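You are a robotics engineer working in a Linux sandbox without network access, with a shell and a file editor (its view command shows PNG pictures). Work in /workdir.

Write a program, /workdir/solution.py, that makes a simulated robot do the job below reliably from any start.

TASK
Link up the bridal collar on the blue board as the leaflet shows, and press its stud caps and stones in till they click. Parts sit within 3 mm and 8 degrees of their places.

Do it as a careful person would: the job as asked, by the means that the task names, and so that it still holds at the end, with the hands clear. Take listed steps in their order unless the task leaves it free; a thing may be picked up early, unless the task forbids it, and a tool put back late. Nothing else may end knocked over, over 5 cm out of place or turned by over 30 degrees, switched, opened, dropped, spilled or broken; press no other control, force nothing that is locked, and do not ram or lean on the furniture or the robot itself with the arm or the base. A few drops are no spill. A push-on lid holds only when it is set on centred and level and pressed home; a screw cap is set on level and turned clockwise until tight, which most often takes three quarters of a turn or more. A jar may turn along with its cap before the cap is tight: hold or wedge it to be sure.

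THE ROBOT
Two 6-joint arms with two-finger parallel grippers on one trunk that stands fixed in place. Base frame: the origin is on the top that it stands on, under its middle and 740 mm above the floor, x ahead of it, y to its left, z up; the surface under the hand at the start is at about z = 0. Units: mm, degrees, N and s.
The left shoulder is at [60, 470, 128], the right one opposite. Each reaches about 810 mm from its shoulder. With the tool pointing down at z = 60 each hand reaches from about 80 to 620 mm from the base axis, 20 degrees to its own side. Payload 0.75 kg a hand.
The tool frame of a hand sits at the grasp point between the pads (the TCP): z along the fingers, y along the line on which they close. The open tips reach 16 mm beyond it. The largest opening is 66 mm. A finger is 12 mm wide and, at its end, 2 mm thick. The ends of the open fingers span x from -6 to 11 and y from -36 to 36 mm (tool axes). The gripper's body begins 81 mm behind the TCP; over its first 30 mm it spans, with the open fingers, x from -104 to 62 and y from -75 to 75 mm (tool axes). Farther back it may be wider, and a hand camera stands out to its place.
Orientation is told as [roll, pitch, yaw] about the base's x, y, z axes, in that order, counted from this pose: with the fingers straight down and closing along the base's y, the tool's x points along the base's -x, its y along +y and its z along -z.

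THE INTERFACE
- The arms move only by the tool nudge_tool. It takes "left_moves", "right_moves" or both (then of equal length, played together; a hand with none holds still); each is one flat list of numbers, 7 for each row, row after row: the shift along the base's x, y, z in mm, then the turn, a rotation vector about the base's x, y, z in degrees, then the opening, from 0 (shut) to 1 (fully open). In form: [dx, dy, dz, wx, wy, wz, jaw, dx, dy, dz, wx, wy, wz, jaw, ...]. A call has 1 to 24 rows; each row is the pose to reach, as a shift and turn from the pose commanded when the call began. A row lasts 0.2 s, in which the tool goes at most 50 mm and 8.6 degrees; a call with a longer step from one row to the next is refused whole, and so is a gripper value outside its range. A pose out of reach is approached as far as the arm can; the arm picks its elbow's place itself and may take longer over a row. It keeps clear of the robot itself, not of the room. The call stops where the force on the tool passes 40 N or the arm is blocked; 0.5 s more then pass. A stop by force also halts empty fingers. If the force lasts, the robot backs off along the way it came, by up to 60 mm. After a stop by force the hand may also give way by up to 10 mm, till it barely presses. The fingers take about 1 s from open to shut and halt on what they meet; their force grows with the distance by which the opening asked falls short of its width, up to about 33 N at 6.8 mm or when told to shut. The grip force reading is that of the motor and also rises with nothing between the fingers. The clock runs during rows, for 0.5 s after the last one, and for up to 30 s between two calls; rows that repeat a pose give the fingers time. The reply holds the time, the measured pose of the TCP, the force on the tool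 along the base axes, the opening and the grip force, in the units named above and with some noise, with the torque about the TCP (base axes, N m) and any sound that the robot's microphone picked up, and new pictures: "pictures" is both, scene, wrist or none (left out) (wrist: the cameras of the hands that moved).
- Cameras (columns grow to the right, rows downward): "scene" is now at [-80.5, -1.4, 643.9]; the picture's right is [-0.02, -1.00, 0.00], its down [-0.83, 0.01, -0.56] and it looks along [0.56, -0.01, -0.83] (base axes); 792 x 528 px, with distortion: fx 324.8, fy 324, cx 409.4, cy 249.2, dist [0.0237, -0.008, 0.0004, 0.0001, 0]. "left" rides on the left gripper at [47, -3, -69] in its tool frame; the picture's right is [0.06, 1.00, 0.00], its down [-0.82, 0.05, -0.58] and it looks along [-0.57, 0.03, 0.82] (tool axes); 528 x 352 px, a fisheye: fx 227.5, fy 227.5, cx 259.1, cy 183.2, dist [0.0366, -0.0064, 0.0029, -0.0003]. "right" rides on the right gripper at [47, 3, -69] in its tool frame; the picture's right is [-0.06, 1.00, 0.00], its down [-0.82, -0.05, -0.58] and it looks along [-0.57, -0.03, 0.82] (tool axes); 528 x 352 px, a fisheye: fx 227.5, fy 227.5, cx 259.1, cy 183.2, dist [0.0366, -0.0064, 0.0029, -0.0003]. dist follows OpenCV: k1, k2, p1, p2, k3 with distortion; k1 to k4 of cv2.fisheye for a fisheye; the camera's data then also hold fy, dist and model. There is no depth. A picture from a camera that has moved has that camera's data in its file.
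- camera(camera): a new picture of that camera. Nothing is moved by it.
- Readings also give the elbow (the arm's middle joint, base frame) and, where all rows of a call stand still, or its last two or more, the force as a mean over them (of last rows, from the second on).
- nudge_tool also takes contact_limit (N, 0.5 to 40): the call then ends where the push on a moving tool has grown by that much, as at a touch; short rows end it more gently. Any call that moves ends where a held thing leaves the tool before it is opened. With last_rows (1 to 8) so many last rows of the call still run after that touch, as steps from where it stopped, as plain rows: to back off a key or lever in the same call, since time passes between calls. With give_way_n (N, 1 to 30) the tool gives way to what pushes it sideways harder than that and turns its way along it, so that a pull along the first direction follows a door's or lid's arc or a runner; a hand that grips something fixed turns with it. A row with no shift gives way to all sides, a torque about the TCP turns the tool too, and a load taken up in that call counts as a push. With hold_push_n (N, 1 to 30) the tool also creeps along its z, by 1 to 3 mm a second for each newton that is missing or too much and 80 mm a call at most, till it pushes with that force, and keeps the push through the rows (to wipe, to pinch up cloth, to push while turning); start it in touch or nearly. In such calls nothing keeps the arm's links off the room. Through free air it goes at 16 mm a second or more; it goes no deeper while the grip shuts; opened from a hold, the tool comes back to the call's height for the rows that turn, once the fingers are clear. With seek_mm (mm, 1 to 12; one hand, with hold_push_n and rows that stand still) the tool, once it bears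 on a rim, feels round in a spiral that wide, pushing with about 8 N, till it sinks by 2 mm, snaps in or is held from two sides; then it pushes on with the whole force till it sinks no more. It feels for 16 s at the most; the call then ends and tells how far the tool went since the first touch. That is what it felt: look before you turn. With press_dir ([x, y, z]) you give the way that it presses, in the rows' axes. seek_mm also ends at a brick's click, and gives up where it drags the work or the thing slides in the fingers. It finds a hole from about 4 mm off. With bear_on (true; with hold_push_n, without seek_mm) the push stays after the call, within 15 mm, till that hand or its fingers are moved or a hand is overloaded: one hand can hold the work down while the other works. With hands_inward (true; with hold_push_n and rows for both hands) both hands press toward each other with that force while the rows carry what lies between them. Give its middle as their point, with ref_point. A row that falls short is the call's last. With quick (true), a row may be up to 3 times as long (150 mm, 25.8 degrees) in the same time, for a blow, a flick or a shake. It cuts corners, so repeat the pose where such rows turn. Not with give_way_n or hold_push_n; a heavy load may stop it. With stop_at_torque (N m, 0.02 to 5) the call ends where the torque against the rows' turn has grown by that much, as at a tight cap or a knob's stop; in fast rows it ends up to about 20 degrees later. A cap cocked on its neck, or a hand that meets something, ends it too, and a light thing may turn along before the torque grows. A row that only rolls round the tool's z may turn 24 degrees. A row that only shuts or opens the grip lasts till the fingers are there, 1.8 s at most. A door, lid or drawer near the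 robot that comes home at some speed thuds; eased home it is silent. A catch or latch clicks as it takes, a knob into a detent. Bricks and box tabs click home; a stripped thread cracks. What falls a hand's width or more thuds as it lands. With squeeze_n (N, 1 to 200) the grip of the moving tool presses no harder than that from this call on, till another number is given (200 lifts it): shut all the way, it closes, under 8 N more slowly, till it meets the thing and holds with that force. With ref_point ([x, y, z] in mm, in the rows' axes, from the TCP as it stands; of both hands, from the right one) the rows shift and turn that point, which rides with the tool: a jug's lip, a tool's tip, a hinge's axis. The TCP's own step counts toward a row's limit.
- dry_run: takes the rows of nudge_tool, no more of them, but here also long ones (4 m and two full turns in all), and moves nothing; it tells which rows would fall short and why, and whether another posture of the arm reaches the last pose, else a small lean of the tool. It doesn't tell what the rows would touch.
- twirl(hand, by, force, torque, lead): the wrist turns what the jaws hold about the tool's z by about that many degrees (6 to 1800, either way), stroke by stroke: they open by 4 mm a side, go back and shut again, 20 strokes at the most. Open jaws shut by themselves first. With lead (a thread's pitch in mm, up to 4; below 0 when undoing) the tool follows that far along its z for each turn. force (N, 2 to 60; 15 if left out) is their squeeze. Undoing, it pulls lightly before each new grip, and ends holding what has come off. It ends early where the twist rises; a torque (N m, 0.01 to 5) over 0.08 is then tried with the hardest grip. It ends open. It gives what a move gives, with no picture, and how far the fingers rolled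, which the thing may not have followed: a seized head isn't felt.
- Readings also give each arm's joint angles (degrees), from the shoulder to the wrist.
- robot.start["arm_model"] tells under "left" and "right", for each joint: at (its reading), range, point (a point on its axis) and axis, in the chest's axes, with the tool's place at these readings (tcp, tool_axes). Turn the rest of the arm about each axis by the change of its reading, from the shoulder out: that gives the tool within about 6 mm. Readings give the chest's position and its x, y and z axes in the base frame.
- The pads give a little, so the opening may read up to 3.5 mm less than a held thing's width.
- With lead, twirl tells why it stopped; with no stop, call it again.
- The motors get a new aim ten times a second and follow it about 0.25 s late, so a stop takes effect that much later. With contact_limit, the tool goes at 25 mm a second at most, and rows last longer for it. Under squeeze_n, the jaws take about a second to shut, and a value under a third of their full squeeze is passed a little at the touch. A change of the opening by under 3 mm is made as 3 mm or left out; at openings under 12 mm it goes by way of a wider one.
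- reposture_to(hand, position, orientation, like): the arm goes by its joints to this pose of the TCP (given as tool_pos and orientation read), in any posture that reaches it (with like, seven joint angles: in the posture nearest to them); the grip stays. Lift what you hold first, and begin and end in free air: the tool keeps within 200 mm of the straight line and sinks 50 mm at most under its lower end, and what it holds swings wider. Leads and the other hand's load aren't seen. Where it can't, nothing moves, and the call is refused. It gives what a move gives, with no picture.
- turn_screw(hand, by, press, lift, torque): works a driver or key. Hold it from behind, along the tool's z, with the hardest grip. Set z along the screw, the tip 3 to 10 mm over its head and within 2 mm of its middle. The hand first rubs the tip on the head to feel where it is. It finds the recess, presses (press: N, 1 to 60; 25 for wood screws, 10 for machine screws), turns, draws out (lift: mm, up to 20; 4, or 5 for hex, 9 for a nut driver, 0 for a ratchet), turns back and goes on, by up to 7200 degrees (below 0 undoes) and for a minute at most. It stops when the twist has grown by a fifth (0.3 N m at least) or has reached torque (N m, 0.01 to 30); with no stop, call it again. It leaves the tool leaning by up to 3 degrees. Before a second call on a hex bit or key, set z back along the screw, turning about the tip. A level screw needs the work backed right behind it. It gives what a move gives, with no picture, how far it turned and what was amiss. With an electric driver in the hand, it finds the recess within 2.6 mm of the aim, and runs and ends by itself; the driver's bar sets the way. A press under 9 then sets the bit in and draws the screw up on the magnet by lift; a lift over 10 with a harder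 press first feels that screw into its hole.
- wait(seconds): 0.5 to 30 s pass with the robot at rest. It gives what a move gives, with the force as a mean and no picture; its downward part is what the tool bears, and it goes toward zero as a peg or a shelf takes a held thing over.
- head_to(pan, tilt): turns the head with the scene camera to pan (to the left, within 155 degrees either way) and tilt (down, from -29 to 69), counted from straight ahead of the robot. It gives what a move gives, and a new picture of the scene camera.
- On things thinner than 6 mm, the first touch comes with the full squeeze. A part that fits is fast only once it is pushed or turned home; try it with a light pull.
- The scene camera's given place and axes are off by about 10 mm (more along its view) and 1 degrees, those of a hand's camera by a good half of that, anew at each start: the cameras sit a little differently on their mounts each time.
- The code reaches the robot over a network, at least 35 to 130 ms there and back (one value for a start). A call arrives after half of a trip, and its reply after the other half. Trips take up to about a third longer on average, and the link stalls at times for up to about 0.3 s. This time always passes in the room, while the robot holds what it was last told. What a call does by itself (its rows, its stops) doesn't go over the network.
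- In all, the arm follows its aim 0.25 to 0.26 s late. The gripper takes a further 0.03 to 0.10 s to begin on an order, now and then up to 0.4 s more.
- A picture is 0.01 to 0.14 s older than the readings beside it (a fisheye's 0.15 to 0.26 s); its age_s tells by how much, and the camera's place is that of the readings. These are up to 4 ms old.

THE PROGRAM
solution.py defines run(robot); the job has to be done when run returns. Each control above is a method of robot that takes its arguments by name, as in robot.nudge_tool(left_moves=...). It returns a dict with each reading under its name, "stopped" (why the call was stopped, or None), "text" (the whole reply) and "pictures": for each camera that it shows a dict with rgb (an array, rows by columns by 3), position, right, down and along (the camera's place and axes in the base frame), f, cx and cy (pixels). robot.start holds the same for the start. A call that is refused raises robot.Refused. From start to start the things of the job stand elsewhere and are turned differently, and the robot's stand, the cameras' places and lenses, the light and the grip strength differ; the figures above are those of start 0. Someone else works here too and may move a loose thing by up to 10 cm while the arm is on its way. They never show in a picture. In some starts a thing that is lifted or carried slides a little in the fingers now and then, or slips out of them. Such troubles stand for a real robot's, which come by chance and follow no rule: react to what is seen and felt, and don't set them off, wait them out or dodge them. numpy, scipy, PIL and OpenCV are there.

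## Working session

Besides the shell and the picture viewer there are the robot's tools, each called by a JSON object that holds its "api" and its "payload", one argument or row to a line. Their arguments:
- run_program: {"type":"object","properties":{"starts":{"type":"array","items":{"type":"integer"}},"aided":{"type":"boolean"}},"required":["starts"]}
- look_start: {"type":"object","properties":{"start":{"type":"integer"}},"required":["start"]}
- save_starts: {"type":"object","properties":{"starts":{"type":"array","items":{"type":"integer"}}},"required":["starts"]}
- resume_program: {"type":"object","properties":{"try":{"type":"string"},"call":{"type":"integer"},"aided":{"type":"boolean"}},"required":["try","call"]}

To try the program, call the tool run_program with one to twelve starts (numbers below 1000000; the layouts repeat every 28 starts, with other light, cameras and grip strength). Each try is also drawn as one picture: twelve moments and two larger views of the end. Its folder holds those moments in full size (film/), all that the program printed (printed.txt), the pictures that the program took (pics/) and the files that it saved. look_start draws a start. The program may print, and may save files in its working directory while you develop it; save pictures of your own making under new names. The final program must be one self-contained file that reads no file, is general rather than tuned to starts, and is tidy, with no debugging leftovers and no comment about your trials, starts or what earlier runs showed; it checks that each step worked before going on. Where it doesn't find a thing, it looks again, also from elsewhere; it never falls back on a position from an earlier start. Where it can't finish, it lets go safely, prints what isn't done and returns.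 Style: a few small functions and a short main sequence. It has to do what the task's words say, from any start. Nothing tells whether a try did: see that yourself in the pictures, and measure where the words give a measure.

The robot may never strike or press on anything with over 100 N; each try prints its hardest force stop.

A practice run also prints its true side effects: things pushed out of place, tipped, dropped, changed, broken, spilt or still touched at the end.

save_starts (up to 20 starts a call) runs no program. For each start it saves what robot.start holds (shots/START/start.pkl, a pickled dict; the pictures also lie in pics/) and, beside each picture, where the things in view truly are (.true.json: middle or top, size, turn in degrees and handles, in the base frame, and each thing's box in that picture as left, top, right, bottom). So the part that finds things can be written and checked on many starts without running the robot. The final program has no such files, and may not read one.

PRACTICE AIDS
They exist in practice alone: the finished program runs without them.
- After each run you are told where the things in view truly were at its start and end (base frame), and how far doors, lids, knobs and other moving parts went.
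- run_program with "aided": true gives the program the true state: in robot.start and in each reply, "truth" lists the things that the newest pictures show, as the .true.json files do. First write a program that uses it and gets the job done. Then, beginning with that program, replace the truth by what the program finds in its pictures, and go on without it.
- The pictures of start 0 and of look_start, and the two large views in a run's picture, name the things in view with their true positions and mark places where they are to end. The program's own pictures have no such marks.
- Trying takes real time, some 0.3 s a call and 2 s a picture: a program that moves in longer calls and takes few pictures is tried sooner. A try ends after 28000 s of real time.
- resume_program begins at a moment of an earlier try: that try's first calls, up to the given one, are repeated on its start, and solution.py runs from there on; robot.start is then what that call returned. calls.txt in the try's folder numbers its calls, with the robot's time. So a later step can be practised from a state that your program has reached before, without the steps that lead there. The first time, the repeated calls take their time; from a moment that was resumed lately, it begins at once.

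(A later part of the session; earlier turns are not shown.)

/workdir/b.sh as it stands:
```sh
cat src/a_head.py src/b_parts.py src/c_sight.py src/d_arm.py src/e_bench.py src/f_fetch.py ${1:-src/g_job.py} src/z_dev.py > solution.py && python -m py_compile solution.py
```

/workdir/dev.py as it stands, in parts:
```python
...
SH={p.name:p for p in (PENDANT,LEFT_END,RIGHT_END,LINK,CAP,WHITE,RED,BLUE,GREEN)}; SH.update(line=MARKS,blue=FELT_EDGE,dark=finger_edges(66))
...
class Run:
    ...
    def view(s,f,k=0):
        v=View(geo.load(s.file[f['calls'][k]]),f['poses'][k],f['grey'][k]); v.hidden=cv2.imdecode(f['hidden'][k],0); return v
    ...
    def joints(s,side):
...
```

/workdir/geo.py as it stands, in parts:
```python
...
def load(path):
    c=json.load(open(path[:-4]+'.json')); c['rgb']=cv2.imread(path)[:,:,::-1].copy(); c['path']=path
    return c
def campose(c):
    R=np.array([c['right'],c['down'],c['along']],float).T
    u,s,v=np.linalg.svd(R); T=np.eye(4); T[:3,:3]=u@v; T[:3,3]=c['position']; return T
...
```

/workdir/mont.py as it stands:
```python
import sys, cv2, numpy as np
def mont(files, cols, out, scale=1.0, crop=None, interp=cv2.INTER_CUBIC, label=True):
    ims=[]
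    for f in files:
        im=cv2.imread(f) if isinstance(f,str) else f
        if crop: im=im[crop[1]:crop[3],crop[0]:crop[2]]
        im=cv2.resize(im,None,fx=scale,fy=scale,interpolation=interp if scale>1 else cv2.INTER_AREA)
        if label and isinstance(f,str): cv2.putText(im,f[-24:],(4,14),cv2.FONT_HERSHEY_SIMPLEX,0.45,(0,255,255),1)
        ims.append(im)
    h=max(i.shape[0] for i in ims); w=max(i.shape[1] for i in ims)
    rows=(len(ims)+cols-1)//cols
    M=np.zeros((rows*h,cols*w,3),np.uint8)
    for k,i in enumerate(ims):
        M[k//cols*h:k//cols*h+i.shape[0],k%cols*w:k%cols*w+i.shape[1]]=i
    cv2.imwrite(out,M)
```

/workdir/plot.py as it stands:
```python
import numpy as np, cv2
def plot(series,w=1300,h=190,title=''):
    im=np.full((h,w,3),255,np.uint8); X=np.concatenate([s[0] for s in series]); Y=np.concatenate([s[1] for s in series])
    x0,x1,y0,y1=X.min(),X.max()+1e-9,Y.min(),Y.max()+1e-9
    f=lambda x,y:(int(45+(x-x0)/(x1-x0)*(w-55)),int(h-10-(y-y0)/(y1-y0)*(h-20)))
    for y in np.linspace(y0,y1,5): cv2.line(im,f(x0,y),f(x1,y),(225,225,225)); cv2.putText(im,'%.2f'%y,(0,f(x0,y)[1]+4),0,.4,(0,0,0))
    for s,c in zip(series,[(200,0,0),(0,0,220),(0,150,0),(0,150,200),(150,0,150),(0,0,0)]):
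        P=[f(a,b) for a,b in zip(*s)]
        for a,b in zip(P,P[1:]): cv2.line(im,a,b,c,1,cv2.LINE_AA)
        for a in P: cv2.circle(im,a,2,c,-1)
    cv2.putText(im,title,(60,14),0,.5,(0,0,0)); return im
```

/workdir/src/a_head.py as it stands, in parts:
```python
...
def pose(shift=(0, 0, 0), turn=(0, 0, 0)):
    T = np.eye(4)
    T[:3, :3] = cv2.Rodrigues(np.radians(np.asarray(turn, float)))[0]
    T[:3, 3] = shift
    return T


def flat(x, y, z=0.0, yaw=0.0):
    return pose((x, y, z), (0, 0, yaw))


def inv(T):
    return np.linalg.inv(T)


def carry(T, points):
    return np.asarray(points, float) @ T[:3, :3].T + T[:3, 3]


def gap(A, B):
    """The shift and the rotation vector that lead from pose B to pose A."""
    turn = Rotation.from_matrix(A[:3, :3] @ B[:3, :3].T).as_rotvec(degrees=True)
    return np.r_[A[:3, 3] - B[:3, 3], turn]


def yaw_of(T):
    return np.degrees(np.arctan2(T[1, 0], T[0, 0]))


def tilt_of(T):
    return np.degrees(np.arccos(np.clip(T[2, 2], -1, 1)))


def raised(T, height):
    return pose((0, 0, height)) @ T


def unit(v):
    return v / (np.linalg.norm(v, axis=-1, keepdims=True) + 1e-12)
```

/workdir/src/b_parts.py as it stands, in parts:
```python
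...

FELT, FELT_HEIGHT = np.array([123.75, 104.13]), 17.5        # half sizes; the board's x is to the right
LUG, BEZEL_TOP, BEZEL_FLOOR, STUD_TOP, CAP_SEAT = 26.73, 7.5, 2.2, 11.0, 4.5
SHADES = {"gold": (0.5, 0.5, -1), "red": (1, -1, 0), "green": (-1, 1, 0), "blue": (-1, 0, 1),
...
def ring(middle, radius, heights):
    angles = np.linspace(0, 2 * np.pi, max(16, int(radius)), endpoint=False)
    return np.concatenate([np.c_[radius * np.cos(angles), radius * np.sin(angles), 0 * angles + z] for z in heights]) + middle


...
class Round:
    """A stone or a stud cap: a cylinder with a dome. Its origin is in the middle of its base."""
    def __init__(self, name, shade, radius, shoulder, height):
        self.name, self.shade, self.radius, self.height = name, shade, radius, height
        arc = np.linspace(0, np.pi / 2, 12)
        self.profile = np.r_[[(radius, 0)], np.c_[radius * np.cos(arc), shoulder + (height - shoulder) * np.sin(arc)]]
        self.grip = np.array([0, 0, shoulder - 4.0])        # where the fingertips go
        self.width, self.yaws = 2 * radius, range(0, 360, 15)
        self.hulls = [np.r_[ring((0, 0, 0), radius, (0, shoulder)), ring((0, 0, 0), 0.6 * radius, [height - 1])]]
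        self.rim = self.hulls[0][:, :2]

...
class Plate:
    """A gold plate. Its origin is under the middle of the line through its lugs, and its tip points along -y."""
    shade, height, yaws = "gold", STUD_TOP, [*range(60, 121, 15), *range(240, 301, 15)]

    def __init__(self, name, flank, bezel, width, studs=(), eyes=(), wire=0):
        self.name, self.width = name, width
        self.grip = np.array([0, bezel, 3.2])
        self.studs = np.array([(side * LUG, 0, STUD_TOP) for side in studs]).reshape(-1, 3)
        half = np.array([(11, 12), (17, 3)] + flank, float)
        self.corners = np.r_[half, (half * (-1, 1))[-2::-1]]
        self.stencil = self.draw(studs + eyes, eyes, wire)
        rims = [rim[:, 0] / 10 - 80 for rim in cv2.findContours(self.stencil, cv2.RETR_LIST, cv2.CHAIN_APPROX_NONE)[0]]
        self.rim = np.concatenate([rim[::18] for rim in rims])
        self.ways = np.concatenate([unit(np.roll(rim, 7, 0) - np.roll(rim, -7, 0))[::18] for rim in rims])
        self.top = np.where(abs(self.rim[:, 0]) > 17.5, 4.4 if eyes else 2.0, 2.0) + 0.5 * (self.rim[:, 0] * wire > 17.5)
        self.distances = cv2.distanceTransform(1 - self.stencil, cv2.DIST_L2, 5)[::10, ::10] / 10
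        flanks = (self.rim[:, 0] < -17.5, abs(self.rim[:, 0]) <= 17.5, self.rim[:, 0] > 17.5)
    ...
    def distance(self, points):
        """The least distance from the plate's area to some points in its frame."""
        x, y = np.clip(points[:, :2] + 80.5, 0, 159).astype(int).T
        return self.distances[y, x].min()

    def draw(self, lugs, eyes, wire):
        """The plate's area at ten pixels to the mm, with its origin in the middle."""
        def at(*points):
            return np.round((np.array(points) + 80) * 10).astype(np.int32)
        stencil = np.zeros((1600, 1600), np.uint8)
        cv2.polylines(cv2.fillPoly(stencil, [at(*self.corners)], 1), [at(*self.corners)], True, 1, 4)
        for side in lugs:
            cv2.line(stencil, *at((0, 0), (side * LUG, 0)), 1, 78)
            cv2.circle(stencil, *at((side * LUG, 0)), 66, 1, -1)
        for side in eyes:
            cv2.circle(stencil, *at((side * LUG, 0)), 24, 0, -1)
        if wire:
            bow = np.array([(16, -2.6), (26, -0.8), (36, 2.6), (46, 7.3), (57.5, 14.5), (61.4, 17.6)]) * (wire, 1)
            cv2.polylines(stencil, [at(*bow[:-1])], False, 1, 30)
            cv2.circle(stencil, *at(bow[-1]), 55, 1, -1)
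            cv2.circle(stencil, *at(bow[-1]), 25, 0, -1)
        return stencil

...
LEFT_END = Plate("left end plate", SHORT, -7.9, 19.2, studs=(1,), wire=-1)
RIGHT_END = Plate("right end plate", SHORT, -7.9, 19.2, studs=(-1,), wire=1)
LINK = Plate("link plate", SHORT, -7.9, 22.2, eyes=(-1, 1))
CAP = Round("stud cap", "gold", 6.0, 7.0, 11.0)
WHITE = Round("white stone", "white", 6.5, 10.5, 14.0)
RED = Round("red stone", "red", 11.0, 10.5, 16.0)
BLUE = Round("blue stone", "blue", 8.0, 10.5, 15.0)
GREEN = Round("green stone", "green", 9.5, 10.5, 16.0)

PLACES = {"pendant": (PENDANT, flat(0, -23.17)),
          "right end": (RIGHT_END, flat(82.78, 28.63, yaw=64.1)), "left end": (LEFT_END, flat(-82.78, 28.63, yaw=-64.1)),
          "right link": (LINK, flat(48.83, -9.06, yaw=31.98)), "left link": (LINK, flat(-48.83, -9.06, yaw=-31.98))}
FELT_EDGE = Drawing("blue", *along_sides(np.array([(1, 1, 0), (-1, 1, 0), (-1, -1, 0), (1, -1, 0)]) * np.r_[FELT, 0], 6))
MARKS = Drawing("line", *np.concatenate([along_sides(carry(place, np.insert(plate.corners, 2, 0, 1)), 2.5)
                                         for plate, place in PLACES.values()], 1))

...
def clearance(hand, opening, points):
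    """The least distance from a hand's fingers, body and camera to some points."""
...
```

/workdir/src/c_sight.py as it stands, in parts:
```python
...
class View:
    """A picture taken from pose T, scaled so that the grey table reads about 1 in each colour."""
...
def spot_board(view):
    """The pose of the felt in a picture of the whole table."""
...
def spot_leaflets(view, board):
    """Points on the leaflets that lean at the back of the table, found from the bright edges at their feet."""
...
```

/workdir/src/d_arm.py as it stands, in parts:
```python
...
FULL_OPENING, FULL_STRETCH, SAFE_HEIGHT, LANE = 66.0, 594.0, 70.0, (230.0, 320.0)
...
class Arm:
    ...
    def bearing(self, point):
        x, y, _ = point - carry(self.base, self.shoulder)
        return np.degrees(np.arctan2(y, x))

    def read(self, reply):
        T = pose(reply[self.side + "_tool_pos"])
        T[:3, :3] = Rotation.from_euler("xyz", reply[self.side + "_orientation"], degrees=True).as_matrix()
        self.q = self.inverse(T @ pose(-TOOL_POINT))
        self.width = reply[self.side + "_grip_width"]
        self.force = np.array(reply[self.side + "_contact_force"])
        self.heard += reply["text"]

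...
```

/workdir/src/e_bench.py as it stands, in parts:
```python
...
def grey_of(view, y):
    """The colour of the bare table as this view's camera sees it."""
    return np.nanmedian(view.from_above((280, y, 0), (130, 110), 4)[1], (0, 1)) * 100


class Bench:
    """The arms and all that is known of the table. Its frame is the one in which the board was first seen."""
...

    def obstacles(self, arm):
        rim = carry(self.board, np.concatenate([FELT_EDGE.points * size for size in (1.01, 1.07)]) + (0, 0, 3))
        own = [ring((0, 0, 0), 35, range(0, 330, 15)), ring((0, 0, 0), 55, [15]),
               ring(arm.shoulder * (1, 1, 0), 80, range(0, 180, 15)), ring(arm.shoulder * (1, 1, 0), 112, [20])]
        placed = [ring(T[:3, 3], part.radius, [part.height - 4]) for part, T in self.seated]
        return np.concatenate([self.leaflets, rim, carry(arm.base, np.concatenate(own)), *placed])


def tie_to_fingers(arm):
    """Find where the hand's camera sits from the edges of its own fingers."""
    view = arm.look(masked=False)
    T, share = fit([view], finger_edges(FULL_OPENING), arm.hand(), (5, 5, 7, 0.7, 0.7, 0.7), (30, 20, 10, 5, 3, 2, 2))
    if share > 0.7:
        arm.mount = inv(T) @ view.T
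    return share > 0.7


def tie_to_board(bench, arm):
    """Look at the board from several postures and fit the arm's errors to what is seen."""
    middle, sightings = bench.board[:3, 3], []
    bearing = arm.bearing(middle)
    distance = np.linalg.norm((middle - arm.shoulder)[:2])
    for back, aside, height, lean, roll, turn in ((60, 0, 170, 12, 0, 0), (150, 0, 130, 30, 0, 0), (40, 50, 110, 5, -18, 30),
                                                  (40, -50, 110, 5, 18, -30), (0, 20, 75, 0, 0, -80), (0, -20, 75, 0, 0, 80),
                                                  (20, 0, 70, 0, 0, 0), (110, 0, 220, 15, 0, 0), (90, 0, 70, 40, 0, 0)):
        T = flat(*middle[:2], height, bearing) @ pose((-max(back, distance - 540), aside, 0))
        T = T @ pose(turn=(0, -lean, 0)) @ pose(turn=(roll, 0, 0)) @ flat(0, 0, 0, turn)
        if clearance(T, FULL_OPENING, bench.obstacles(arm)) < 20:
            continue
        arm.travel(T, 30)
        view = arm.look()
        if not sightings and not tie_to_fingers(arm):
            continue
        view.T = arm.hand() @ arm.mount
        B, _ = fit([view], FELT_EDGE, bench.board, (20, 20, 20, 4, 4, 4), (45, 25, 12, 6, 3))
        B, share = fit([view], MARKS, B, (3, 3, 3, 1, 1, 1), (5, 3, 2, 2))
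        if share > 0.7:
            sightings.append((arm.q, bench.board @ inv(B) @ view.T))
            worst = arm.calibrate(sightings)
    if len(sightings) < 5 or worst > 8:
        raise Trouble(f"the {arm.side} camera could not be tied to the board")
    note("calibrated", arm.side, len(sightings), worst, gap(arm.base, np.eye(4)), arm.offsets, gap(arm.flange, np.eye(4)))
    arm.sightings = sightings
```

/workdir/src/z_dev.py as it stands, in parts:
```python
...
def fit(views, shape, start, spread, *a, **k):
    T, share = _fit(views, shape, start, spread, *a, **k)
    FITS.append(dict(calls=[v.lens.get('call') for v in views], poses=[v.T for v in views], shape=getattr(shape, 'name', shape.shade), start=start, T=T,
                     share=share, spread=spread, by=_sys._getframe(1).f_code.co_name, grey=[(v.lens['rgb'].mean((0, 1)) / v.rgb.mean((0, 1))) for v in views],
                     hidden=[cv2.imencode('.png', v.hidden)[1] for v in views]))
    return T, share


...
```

```bash
cd /workdir && python - <<'E'
import re
p='src/b_parts.py'; s=open(p).read()
s=s.replace("np.array([123.75, 104.13]), 17.5 ","np.array([124.15, 104.45]), 16.0 ")
s=s.replace("LUG, BEZEL_TOP, BEZEL_FLOOR, STUD_TOP, CAP_SEAT = 26.73,","LUG, BEZEL_TOP, BEZEL_FLOOR, STUD_TOP, CAP_SEAT = 26.5,")
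s=s.replace("""        cv2.polylines(cv2.fillPoly(stencil, [at(*self.corners)], 1), [at(*self.corners)], True, 1, 4)
""","""        cv2.fillPoly(stencil, [at(*self.corners)], 1)
""")
s=s.replace("LUG, 0)), 66, 1, -1)","LUG, 0)), 65, 1, -1)")
s=s.replace("[(16, -2.6), (26, -0.8), (36, 2.6), (46, 7.3), (57.5, 14.5), (61.4, 17.6)]","[(16, -2.6), (25.8, -0.8), (35.7, 2.6), (45.6, 7.2), (57, 14.4), (60.9, 17.4)]")
s=s.replace("""flat(0, -23.17)),
          "right end": (RIGHT_END, flat(82.78, 28.63, yaw=64.1)), "left end": (LEFT_END, flat(-82.78, 28.63, yaw=-64.1)),
          "right link": (LINK, flat(48.83, -9.06, yaw=31.98)), "left link": (LINK, flat(-48.83, -9.06, yaw=-31.98))}""","""flat(0, -23.2)),
          "right end": (RIGHT_END, flat(83.06, 28.68, yaw=64)), "left end": (LEFT_END, flat(-83.06, 28.68, yaw=-64)),
          "right link": (LINK, flat(48.97, -9.14, yaw=32)), "left link": (LINK, flat(-48.97, -9.14, yaw=-32))}""")
open(p,'w').write(s)
E
cat > /tmp/a.py <<'E'
exec(open('dev.py').read())
R=Run('014')
for f in R.fits:
    if f['by'] in('measure','in_hand'):
        v=R.view(f); sh=SH[f['shape']]
        T,share=fit([v],sh,f['T'],(3,3,3,2,2,3))
        print(f['calls'],f['by'],f['shape'],gap(T,np.eye(4)),round(share,2),round(f['share'],2),'cam z',v.T[2,3].round())
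E
python /tmp/a.py; cat bezfit.py | head -40
```

```text
[47] measure pendant plate [ 234.88  168.69    0.62   -0.03   -0.42 -147.13] 0.97 0.99 cam z 151.0
[49] measure pendant plate [ 234.74  168.46    0.77    0.26   -0.36 -147.14] 0.97 0.97 cam z 109.0
[51] measure pendant plate [ 235.04  168.56    1.21    1.22    0.33 -147.24] 0.95 0.93 cam z 90.0
[53] in_hand pendant plate [ 235.36  167.67    1.27    0.86    0.66 -147.83] 0.93 0.96 cam z 90.0
[55] in_hand pendant plate [ 233.83  169.     25.77    1.28    0.89 -147.87] 0.97 0.97 cam z 114.0
[59] in_hand pendant plate [227.54 -31.45  39.44  -1.03   0.09 -89.68] 0.91 0.97 cam z 128.0
[71] measure pendant plate [228.16 -32.15  17.     0.35  -0.41 -89.37] 0.98 0.99 cam z 139.0
[75] measure right end plate [349.15 197.54   0.69   0.2   -0.23 -85.13] 0.97 0.97 cam z 147.0
[78] measure right end plate [349.19 197.63   1.16  -0.    -0.58 -85.16] 0.94 0.93 cam z 110.0
[80] measure right end plate [349.23 197.47   1.37  -0.09  -1.27 -85.15] 0.92 0.92 cam z 91.0
[82] in_hand right end plate [349.37 197.82   1.24   0.59  -0.87 -83.86] 0.88 0.9 cam z 91.0
[84] in_hand right end plate [349.05 198.15  29.24   0.8   -1.89 -83.82] 0.88 0.9 cam z 118.0
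[88] in_hand right end plate [ 311.85  -10.64   43.33    0.14   -0.32 -119.73] 0.9 0.92 cam z 134.0
[98] measure right end plate [ 310.53  -10.23   17.24    0.81    0.11 -119.42] 0.97 0.96 cam z 159.0
[100] measure right end plate [ 311.12  -10.16   17.11    0.57   -0.21 -119.24] 0.89 0.87 cam z 125.0
[108] measure right end plate [ 310.91   -9.61   17.22    0.5    -0.21 -119.22] 0.83 0.85 cam z 108.0
[110] in_hand right end plate [ 308.62   -9.46   17.28    0.47    0.03 -120.08] 0.86 0.84 cam z 107.0
[113] in_hand right end plate [ 310.49  -11.66   40.98    1.14   -1.27 -119.53] 0.8 0.81 cam z 130.0
[117] in_hand right end plate [ 279.86 -113.84   41.62    0.49   -0.15  -25.22] 0.82 0.81 cam z 132.0
[129] measure right end plate [ 281.93 -114.15   17.54   -0.38    0.46  -25.45] 0.97 0.97 cam z 140.0
[133] measure left end plate [406.87 310.64   1.14  -0.41  -0.51 163.31] 0.98 0.98 cam z 145.0
[136] measure left end plate [407.09 310.56   1.33  -0.87  -0.04 163.27] 0.95 0.94 cam z 109.0
[140] measure left end plate [407.62 309.68   1.27  -0.21   0.79 163.42] 0.97 0.94 cam z 91.0
[142] in_hand left end plate [407.57 308.61   1.51  -0.35   0.51 163.82] 0.95 0.95 cam z 91.0
[144] in_hand left end plate [406.62 307.97  25.23   0.24   1.27 163.34] 0.95 0.96 cam z 115.0
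[146] in_hand left end plate [ 277.62   51.89   40.66    2.53    0.14 -153.49] 0.95 0.98 cam z 130.0
[156] measure left end plate [ 278.91   51.36   17.05    0.09   -0.88 -153.62] 0.96 0.97 cam z 140.0
[162] measure link plate [103.61 311.76   0.17  -0.32  -2.02 134.58] 0.8 0.8 cam z 145.0
from geo import *
from scipy.optimize import minimize
D=[(k,load(f),T@mk((0,0,-1.35))) for k,f,T in pickle.load(open('ba_plate.pkl','rb'))]
for k,c,T in D: c['g']=ndi.gaussian_filter(np.log(c['rgb'][...,:2].mean(2)+10),0.5)
def score(kinds,x,y,ri,ro,h,hi,t,tf):
    tot=0
    for k,c,T in D:
        if k not in kinds: continue
        cam=inv(T)[:3,3]; d=cam[:2]-(x,y); 
        if np.hypot(*d)<25: continue
        a=np.arctan2(d[1],d[0])+np.radians(np.linspace(-75,75,31))
        for r,z,far,sg in ((ro,t,0,-1),(ro,h,0,1),(ri,hi,1,1),(ri,tf,1,-1)):
            b=a+far*np.pi; P=np.c_[x+r*np.cos(b),y+r*np.sin(b),0*b+z]; uv=proj(c,app(T,P))
            tn=np.gradient(uv,axis=0); n=np.c_[tn[:,1],-tn[:,0]]; n/=np.linalg.norm(n,axis=1)[:,None]
            n*=np.sign(((proj(c,app(T,P+(0,0,.1)))-uv)*n).sum(1))[:,None]
            f=lambda q: ndi.map_coordinates(c['g'],[q[:,1],q[:,0]],order=3,prefilter=False)
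            tot+=sg*(f(uv+n*.7)-f(uv-n*.7)).mean()
    return tot
for kinds,y,r in ((['pendant'],-4.7,11.2),(['pendant'],-33,6.7),(['pendant'],-56.2,6.7),(['link'],-8,9.7),(['left'],-8,8.2),(['right'],-8,8.2)):
    o=minimize(lambda p:-score(kinds,*p),[0,y,r,r+1.2,7.7,7.3,2,2],method='Powell',options=dict(xtol=1e-2,ftol=1e-4),bounds=[(-1,1),(y-1.5,y+1.5),(r-1,r+1),(r,r+2),(6.5,9),(6,9),(1,3),(1,3.5)])
    print(kinds,o.x,round(o.fun,2))
# stones
W=pickle.load(open('cams005.pkl','rb'))
from ov import overlay,circ
from mont import mont
def sil(prof,cen,T,n=48):
    cam=inv(T)[:3,3]-cen; a=np.linspace(0,2*np.pi,72,endpoint=False)
    P=np.concatenate([np.c_[r*np.cos(a),r*np.sin(a),0*a+z] for r,z in prof])+cen
    return P
ims=[]
for n,cen,R,H,hc in ((248,(285,-262),6,11,8),(257,(190,-292),11,16,10),(265,(392,-233),6.5,14,10),(274,(256,-211),9.5,16,10),(282,(331,-216),8,15,10)):
    f=f'runs/005_start1/pics/{n}_right.png'; c=load(f); T=inv(W[f]); im=c['rgb'].astype(np.float32)
    col=ndi.gaussian_filter(im,(0.6,0.6,0)); ch=np.abs(col-col.mean(2,keepdims=True)).sum(2) if n!=265 else col.mean(2)
    def hull(p):
        x,y,z,R,hc=p; t=np.linspace(0,np.pi/2,10); prof=[(R,0)]+list(zip(R*np.cos(t),hc+(H-hc)*np.sin(t)))
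        P=sil(prof,np.array([x,y,z]),T); uv=proj(c,app(T,P)); u0=uv.mean(0); a=np.linspace(0,2*np.pi,60,endpoint=False); N=np.c_[np.cos(a),np.sin(a)]
        i=(uv@N.T).argmax(0); return P[i],uv[i],N
    p=np.array([*cen,0,R,hc],float)
    for w in (6,3,2,2):
        P,uv,N=hull(p); s=np.arange(-w-2,w+2.01,.25); Q=uv[:,None]+N[:,None]*s[None,:,None]
```

```bash
cd /workdir && python - <<'E'
p='src/b_parts.py'; s=open(p).read()
s=s.replace("""        self.width, self.yaws = 2 * radius, range(0, 360, 15)
""","""        self.width, self.spikes = 2 * radius, np.zeros((0, 3))
""")
s=s.replace('''    shade, height, yaws = "gold", STUD_TOP, [*range(60, 121, 15), *range(240, 301, 15)]

    def __init__(self, name, flank, bezel, width, studs=(), eyes=(), wire=0):
        self.name, self.width = name, width
        self.grip = np.array([0, bezel, 3.2])
        self.studs = np.array([(side * LUG, 0, STUD_TOP) for side in studs]).reshape(-1, 3)
''','''    shade, height = "gold", STUD_TOP

    def __init__(self, name, flank, bezels, studs=(), eyes=(), wire=0):
        self.name, self.width = name, 2 * bezels[0][0].radius + 3.2
        self.grip = np.array([0, bezels[0][1], 3.2])        # it is held by the wall of its first bezel
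        self.bezels = [(stone, flat(0, y, BEZEL_FLOOR)) for stone, y in bezels]
        self.studs = [(CAP, flat(side * LUG, 0, CAP_SEAT)) for side in studs]
        self.spikes = np.concatenate([ring((0, y, 0), stone.radius + 1.6, [BEZEL_TOP]) for stone, y in bezels[1:]]
                                     + [ring((side * LUG, 0, 0), 2, [STUD_TOP]) for side in studs]
                                     + [ring((side * 23, 0, 0), 5, [CAP_SEAT + 1]) for side in eyes])
''')
a=s.index('SHORT = '); b=s.index('PLACES = ')
s=s[:a]+'''CAP = Round("stud cap", "gold", 6.0, 7.0, 11.0)
WHITE = Round("white stone", "white", 6.5, 10.5, 14.0)
RED = Round("red stone", "red", 11.0, 10.5, 16.0)
BLUE = Round("blue stone", "blue", 8.0, 10.5, 15.0)
GREEN = Round("green stone", "green", 9.5, 10.5, 16.0)
SHORT, LONG = [(17, -18), (0, -38)], [(17, -22), (11, -64), (0, -74)]
PENDANT = Plate("pendant plate", LONG, [(WHITE, -32.8), (WHITE, -55.9), (RED, -5.8)], studs=(-1, 1))
LEFT_END = Plate("left end plate", SHORT, [(BLUE, -7.9)], studs=(1,), wire=-1)
RIGHT_END = Plate("right end plate", SHORT, [(BLUE, -7.9)], studs=(-1,), wire=1)
LINK = Plate("link plate", SHORT, [(GREEN, -7.9)], eyes=(-1, 1))

'''+s[b:]
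open(p,'w').write(s)

p='src/e_bench.py'; s=open(p).read()
a=s.index('    def obstacles(self'); b=s.index('def tie_to_fingers')
s=s[:a]+'''    def obstacles(self):
        rim = carry(self.board, np.concatenate([FELT_EDGE.points * size for size in (1.01, 1.07)]) + (0, 0, 3))
        stand = [ring((0, 0, 0), 35, range(0, 330, 15)), ring((0, 0, 0), 55, [15])]
        placed = [ring(T[:3, 3], part.radius, [part.height - 4]) for part, T in self.seated]
        return np.concatenate([self.leaflets, rim, *stand, *placed])


'''+s[b:]
s=s.replace('bench.obstacles(arm)','bench.obstacles()')
open(p,'w').write(s)
E
cat > /tmp/plan.py <<'E'
UNFIT = 50.0


def strain(arm, hand, opening, obstacles):
    """How awkward a hand pose is; UNFIT or more where it is out of reach or touches something."""
    stretch, roll = arm.stretch(raised(hand, 15)), abs(arm.joints(hand)[5])
    out = (hand[:3, 3] - carry(arm.base, arm.shoulder))[:2]
    fold = np.linalg.norm(out) - 100 - 35 * np.exp(-3.3 * hand[:2, 2] @ unit(out)) - 37 * min(roll / 45, 1)
    room = min(clearance(hand, opening, obstacles), fold)
    beyond = max(stretch - FULL_STRETCH, roll - 165, -room, 0)
    return (0.06 * max(stretch - 560, 0) + 0.006 * roll + 1.5 * max(10 - room, 0) + 0.2 * tilt_of(hand)
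            + (UNFIT + beyond) * (beyond > 0))


def near(points, T):
    return np.r_[points[np.linalg.norm(points - T[:3, 3], axis=1) < 260], [(0, 0, -999)]]


def best_grasp(bench, arm, part, T, clutter=(), place=None):
    """The strain and the pose, in the part's frame, of the best grasp on a part at T that also suits its place."""
    grip = carry(T, part.grip)
    around = near(np.concatenate([bench.obstacles(), carry(T, part.spikes), *clutter]), T)
    there = None if place is None else near(bench.obstacles(), place)
    rated = []
    for lean in (0, -10, 10, -20, 20, -30, 30, -40, 40, 50):
        for yaw in range(0, 360, 15):
            hand = flat(*grip + (0, 0, abs(lean) / 15), arm.bearing(grip) + yaw) @ pose(turn=(0, lean, 0))
            cost = strain(arm, hand, part.width + 12, around)
            if there is not None and cost < UNFIT:
                cost += min(strain(arm, place @ inv(T) @ hand, part.width + 6, there), 12)
            rated.append((cost, inv(T) @ hand))
    return min(rated, key=lambda pair: pair[0])


def free_spots(bench, part):
    taken = [(plate, bench.board @ place) for name, (plate, place) in PLACES.items() if plate is not LINK or name in bench.laid]
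    for x, y, yaw in np.ndindex(23, 19, 12):
        T = bench.board @ flat(10 * x - 110, 10 * y - 90, 0, 30 * yaw)
        rim = carry(T, np.insert(part.rim, 2, 0, 1))
        if (abs(carry(inv(bench.board), rim)[:, :2]) < FELT - 6).all():
            room = min(plate.distance(carry(inv(S), rim)) for plate, S in taken)
            if room > 6:
                yield room, T
E
cat > t_plan.py <<'E'
exec(open('dev.py').read()); exec(open('src/e_bench.py').read()); exec(open('/tmp/plan.py').read())
N={'long pendant plate':PENDANT,'left end plate':LEFT_END,'right end plate':RIGHT_END,'link plate':LINK,'stud cap':CAP,'red cabochon':RED,'white cabochon':WHITE,'green cabochon':GREEN,'blue cabochon':BLUE}
OFF={PENDANT:(0.5,32.5),LINK:(-.5,13),RIGHT_END:(-16,8),LEFT_END:(16,8)}
def fake(i):
    class R: start=pickle.load(open(f'shots/{i}/start.pkl','rb'))
    b=Bench(R); c=geo.load(f'shots/{i}/pics/000_scene.png'); T=geo.campose(c)
    v=View(c,T); v=View(c,T,grey_of(v,-330)); B,sh=spot_board(v); b.board=flat(*B[:2,3],FELT_HEIGHT,yaw_of(B)); v.T=b.board@inv(B)@v.T; b.leaflets=spot_leaflets(v,b.board)
    tr=json.load(open(f'shots/{i}/pics/000_scene.true.json'))['things']
    return b,[(N[t['name']],flat(*t['centre'][:2],0,t['yaw'])@flat(*OFF.get(N[t['name']],(0,0)))) for t in tr if t['name'] in N]
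if __name__=='__main__':
  for i in range(int(sys.argv[1]),int(sys.argv[2])):
    b,things=fake(i); print(i,'board',b.board[:2,3].round(),end=' ')
    for name,(p,P) in PLACES.items():
        print(name[:7],[int(a.stretch(raised(b.board@P@flat(*p.grip),15))) for a in b.arms],end=' ')
    print()
    for p,T in things:
        rs=[best_grasp(b,a,p,T) for a in b.arms]; k=int(rs[1][0]<rs[0][0]); c,g=rs[k]
        if c>7 or tilt_of(g)>1: print('    ',p.name,T[:2,3].round(),'LR'[k],round(c,1),'lean',round(tilt_of(g)),'other',round(rs[1-k][0]))
E
(python t_plan.py 0 14 > /tmp/o1 &  python t_plan.py 14 28 > /tmp/o2; wait; cat /tmp/o1 /tmp/o2)
```

```text
0 board [258. -40.] pendant [545, 467] right e [653, 425] left en [491, 577] right l [606, 435] left li [508, 528] 
     white stone [ 281. -170.] R 80.6 lean 0 other 85
1 board [253. -32.] pendant [537, 471] right e [644, 429] left en [481, 582] right l [598, 439] left li [499, 533] 
     stud cap [396.  43.] L 2.8 lean 10 other 6
     white stone [ 392. -131.] R 2.8 lean 10 other 20
     white stone [ 392. -233.] R 2.6 lean 10 other 140
2 board [258. -24.] pendant [532, 480] right e [639, 438] left en [476, 590] right l [593, 448] left li [494, 541] 
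     link plate [102. 312.] L 2.6 lean 10 other 102
     stud cap [ 411. -144.] R 4.4 lean 20 other 72
3 board [246. -31.] pendant [534, 471] right e [641, 425] left en [478, 580] right l [595, 437] left li [496, 532] 
     stud cap [ 408. -196.] R 4.7 lean 20 other 115
     stud cap [ 405. -112.] R 4.6 lean 20 other 12
4 board [258. -24.] pendant [531, 481] right e [639, 437] left en [477, 591] right l [592, 448] left li [494, 542] 
     stud cap [ 383. -165.] R 10.5 lean 0 other 83
5 board [260.   8.] pendant [501, 511] right e [610, 464] left en [451, 621] right l [562, 477] left li [466, 573] 
     stud cap [ 90. -64.] R 2.6 lean 10 other 3
     red stone [ 388. -130.] R 10.4 lean 10 other 19
     white stone [86.  3.] R 6.3 lean 30 other 6
6 board [312. -46.] pendant [568, 480] right e [679, 451] left en [522, 594] right l [631, 455] left li [535, 543] 
     red stone [ 553. -317.] R 6.5 lean 30 other 296
     white stone [ 96. -13.] L 4.4 lean 20 other 4
7 board [303. -34.] pendant [554, 487] right e [665, 455] left en [507, 600] right l [617, 460] left li [521, 550] 
     stud cap [ 429. -197.] R 2.9 lean 10 other 103
     green stone [ 181. -406.] R 2.0 lean 10 other 194
8 board [291. -91.] pendant [602, 432] right e [712, 405] left en [550, 546] right l [664, 408] left li [566, 495] 
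     stud cap [ 156. -364.] R 2.0 lean 10 other 175
     green stone [171. -36.] R 13.9 lean 0 other 15
     blue stone [ 460. -297.] R 4.9 lean 20 other 229
9 board [256. -17.] pendant [523, 487] right e [631, 442] left en [470, 597] right l [584, 454] left li [486, 548] 
     red stone [394. -59.] R 3.7 lean 10 other 11
     blue stone [ 474. -266.] R 4.6 lean 20 other 201
10 board [204. -62.] pendant [556, 431] right e [658, 380] left en [489, 537] right l [614, 394] left li [512, 491] 
     red stone [ 357. -112.] R 2.7 lean 10 other 8
     white stone [354.  31.] L 2.6 lean 10 other 3
     white stone [ 379. -330.] R 2.5 lean 10 other 207
     green stone [ 190. -438.] R 2.0 lean 10 other 229
     blue stone [ 361. -232.] R 2.7 lean 10 other 125
11 board [325. -67.] pendant [592, 467] right e [704, 445] left en [546, 582] right l [655, 445] left li [559, 531] 
     stud cap [ 592. -364.] R 4.6 lean 20 other 402
     green stone [ 515. -333.] R 6.4 lean 30 other 292
     blue stone [ 120. -342.] R 2.0 lean 10 other 120
12 board [296. -80.] pendant [593, 444] right e [703, 417] left en [542, 558] right l [656, 420] left li [558, 507] 
     white stone [ 452. -131.] R 4.4 lean 20 other 79
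     green stone [ 84. -73.] R 2.6 lean 10 other 3
     blue stone [462.  16.] L 4.9 lean 20 other 6
13 board [262. -25.] pendant [532, 481] right e [641, 439] left en [479, 592] right l [593, 449] left li [495, 543] 
     red stone [ 405. -139.] R 2.8 lean 10 other 24
     white stone [382.  87.] L 66.8 lean 0 other 85
     green stone [ 70. -35.] R 8.3 lean 40 other 8
14 board [263.  14.] pendant [496, 518] right e [606, 470] left en [449, 627] right l [558, 483] left li [462, 579] 
     stud cap [105.  -4.] R 4.3 lean 20 other 4
     green stone [72. 60.] L 6.5 lean 20 other 9
     green stone [ 402. -145.] R 2.7 lean 10 other 70
15 board [256. -31.] pendant [537, 473] right e [645, 431] left en [482, 584] right l [598, 441] left li [499, 535] 
     stud cap [405.  -2.] R 2.9 lean 10 other 4
     green stone [ 407. -181.] R 4.4 lean 20 other 96
16 board [298. -85.] pendant [599, 440] right e [709, 413] left en [548, 554] right l [661, 416] left li [564, 503] 
     stud cap [ 446. -230.] R 4.3 lean 20 other 151
17 board [300. -28.] pendant [547, 491] right e [658, 457] left en [501, 604] right l [610, 463] left li [514, 554] 
     stud cap [ 95. -21.] L 4.3 lean 20 other 4
     blue stone [ 443. -198.] R 4.3 lean 20 other 119
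18 board [ 309. -101.] pendant [616, 432] right e [727, 409] left en [567, 547] right l [679, 410] left li [582, 495] 
     stud cap [  36. -335.] R 2.0 lean 10 other 110
     stud cap [ 307. -246.] R 6.4 lean 20 other 106
     green stone [ 454. -132.] R 2.7 lean 10 other 24
19 board [259. -38.] pendant [543, 468] right e [652, 425] left en [490, 578] right l [605, 436] left li [507, 530] 
     stud cap [ 438. -298.] R 4.7 lean 20 other 220
     stud cap [101.   3.] L 4.4 lean 20 other 4
     stud cap [ 405. -206.] R 4.6 lean 20 other 123
     blue stone [ 419. -139.] R 4.7 lean 20 other 16
20 board [249.   9.] pendant [496, 510] right e [605, 460] left en [445, 619] right l [557, 474] left li [460, 571] 
     link plate [181. 389.] L 3.5 lean 10 other 181
     stud cap [ 223. -131.] R 12.5 lean 40 other 79
     blue stone [392.  99.] L 4.4 lean 20 other 16
21 board [283. -73.] pendant [583, 445] right e [692, 414] left en [530, 558] right l [645, 418] left li [546, 508] 
     left end plate [587. 187.] L 5.7 lean 20 other 215
     link plate [ 30. 122.] L 2.7 lean 10 other 17
     link plate [104. -52.] L 2.4 lean 10 other 3
     stud cap [ 527. -362.] R 14.1 lean 40 other 354
     green stone [ 507. -414.] R 3.2 lean 10 other 374
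22 board [294. -75.] pendant [588, 447] right e [698, 418] left en [537, 561] right l [650, 422] left li [553, 510] 
     green stone [ 199. -454.] R 2.0 lean 10 other 247
23 board [262. -38.] pendant [545, 469] right e [653, 428] left en [491, 580] right l [606, 438] left li [508, 531] 
     stud cap [ 176. -185.] R 6.2 lean 20 other 83
     stud cap [403. -96.] R 2.8 lean 10 other 18
     red stone [ 400. -151.] R 2.8 lean 10 other 79
     blue stone [ 100. -367.] R 13.4 lean 50 other 152
24 board [ 272. -127.] pendant [632, 392] right e [739, 369] left en [572, 505] right l [693, 369] left li [592, 455] 
     stud cap [ 398. -116.] R 7.6 lean 10 other 88
     stud cap [ 190. -471.] R 2.0 lean 10 other 272
     white stone [ 399. -179.] R 8.5 lean 10 other 93
25 board [257.   6.] pendant [501, 509] right e [611, 460] left en [452, 618] right l [563, 474] left li [466, 570] 
     green stone [98. 55.] R 2.3 lean 10 other 3
     blue stone [ 393. -111.] R 2.8 lean 10 other 21
26 board [ 288. -174.] pendant [680, 361] right e [788, 349] left en [621, 475] right l [742, 344] left li [641, 423] 
     left end plate [439. -12.] L 5.1 lean 20 other 11
     stud cap [ 424. -388.] R 2.8 lean 10 other 303
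     white stone [354. -28.] L 4.8 lean 20 other 7
     white stone [ 451. -247.] R 4.8 lean 20 other 173
     green stone [ 431. -344.] R 3.0 lean 10 other 256
     green stone [ 115. -352.] R 2.0 lean 10 other 138
27 board [ 302. -194.] pendant [702, 352] right e [811, 348] left en [644, 467] right l [764, 339] left li [664, 415] 
     red stone [ 157. -370.] R 2.0 lean 10 other 180
     white stone [ 526. -475.] R 8.3 lean 40 other 415
     blue stone [  97. -599.] R 2.0 lean 10 other 390
```

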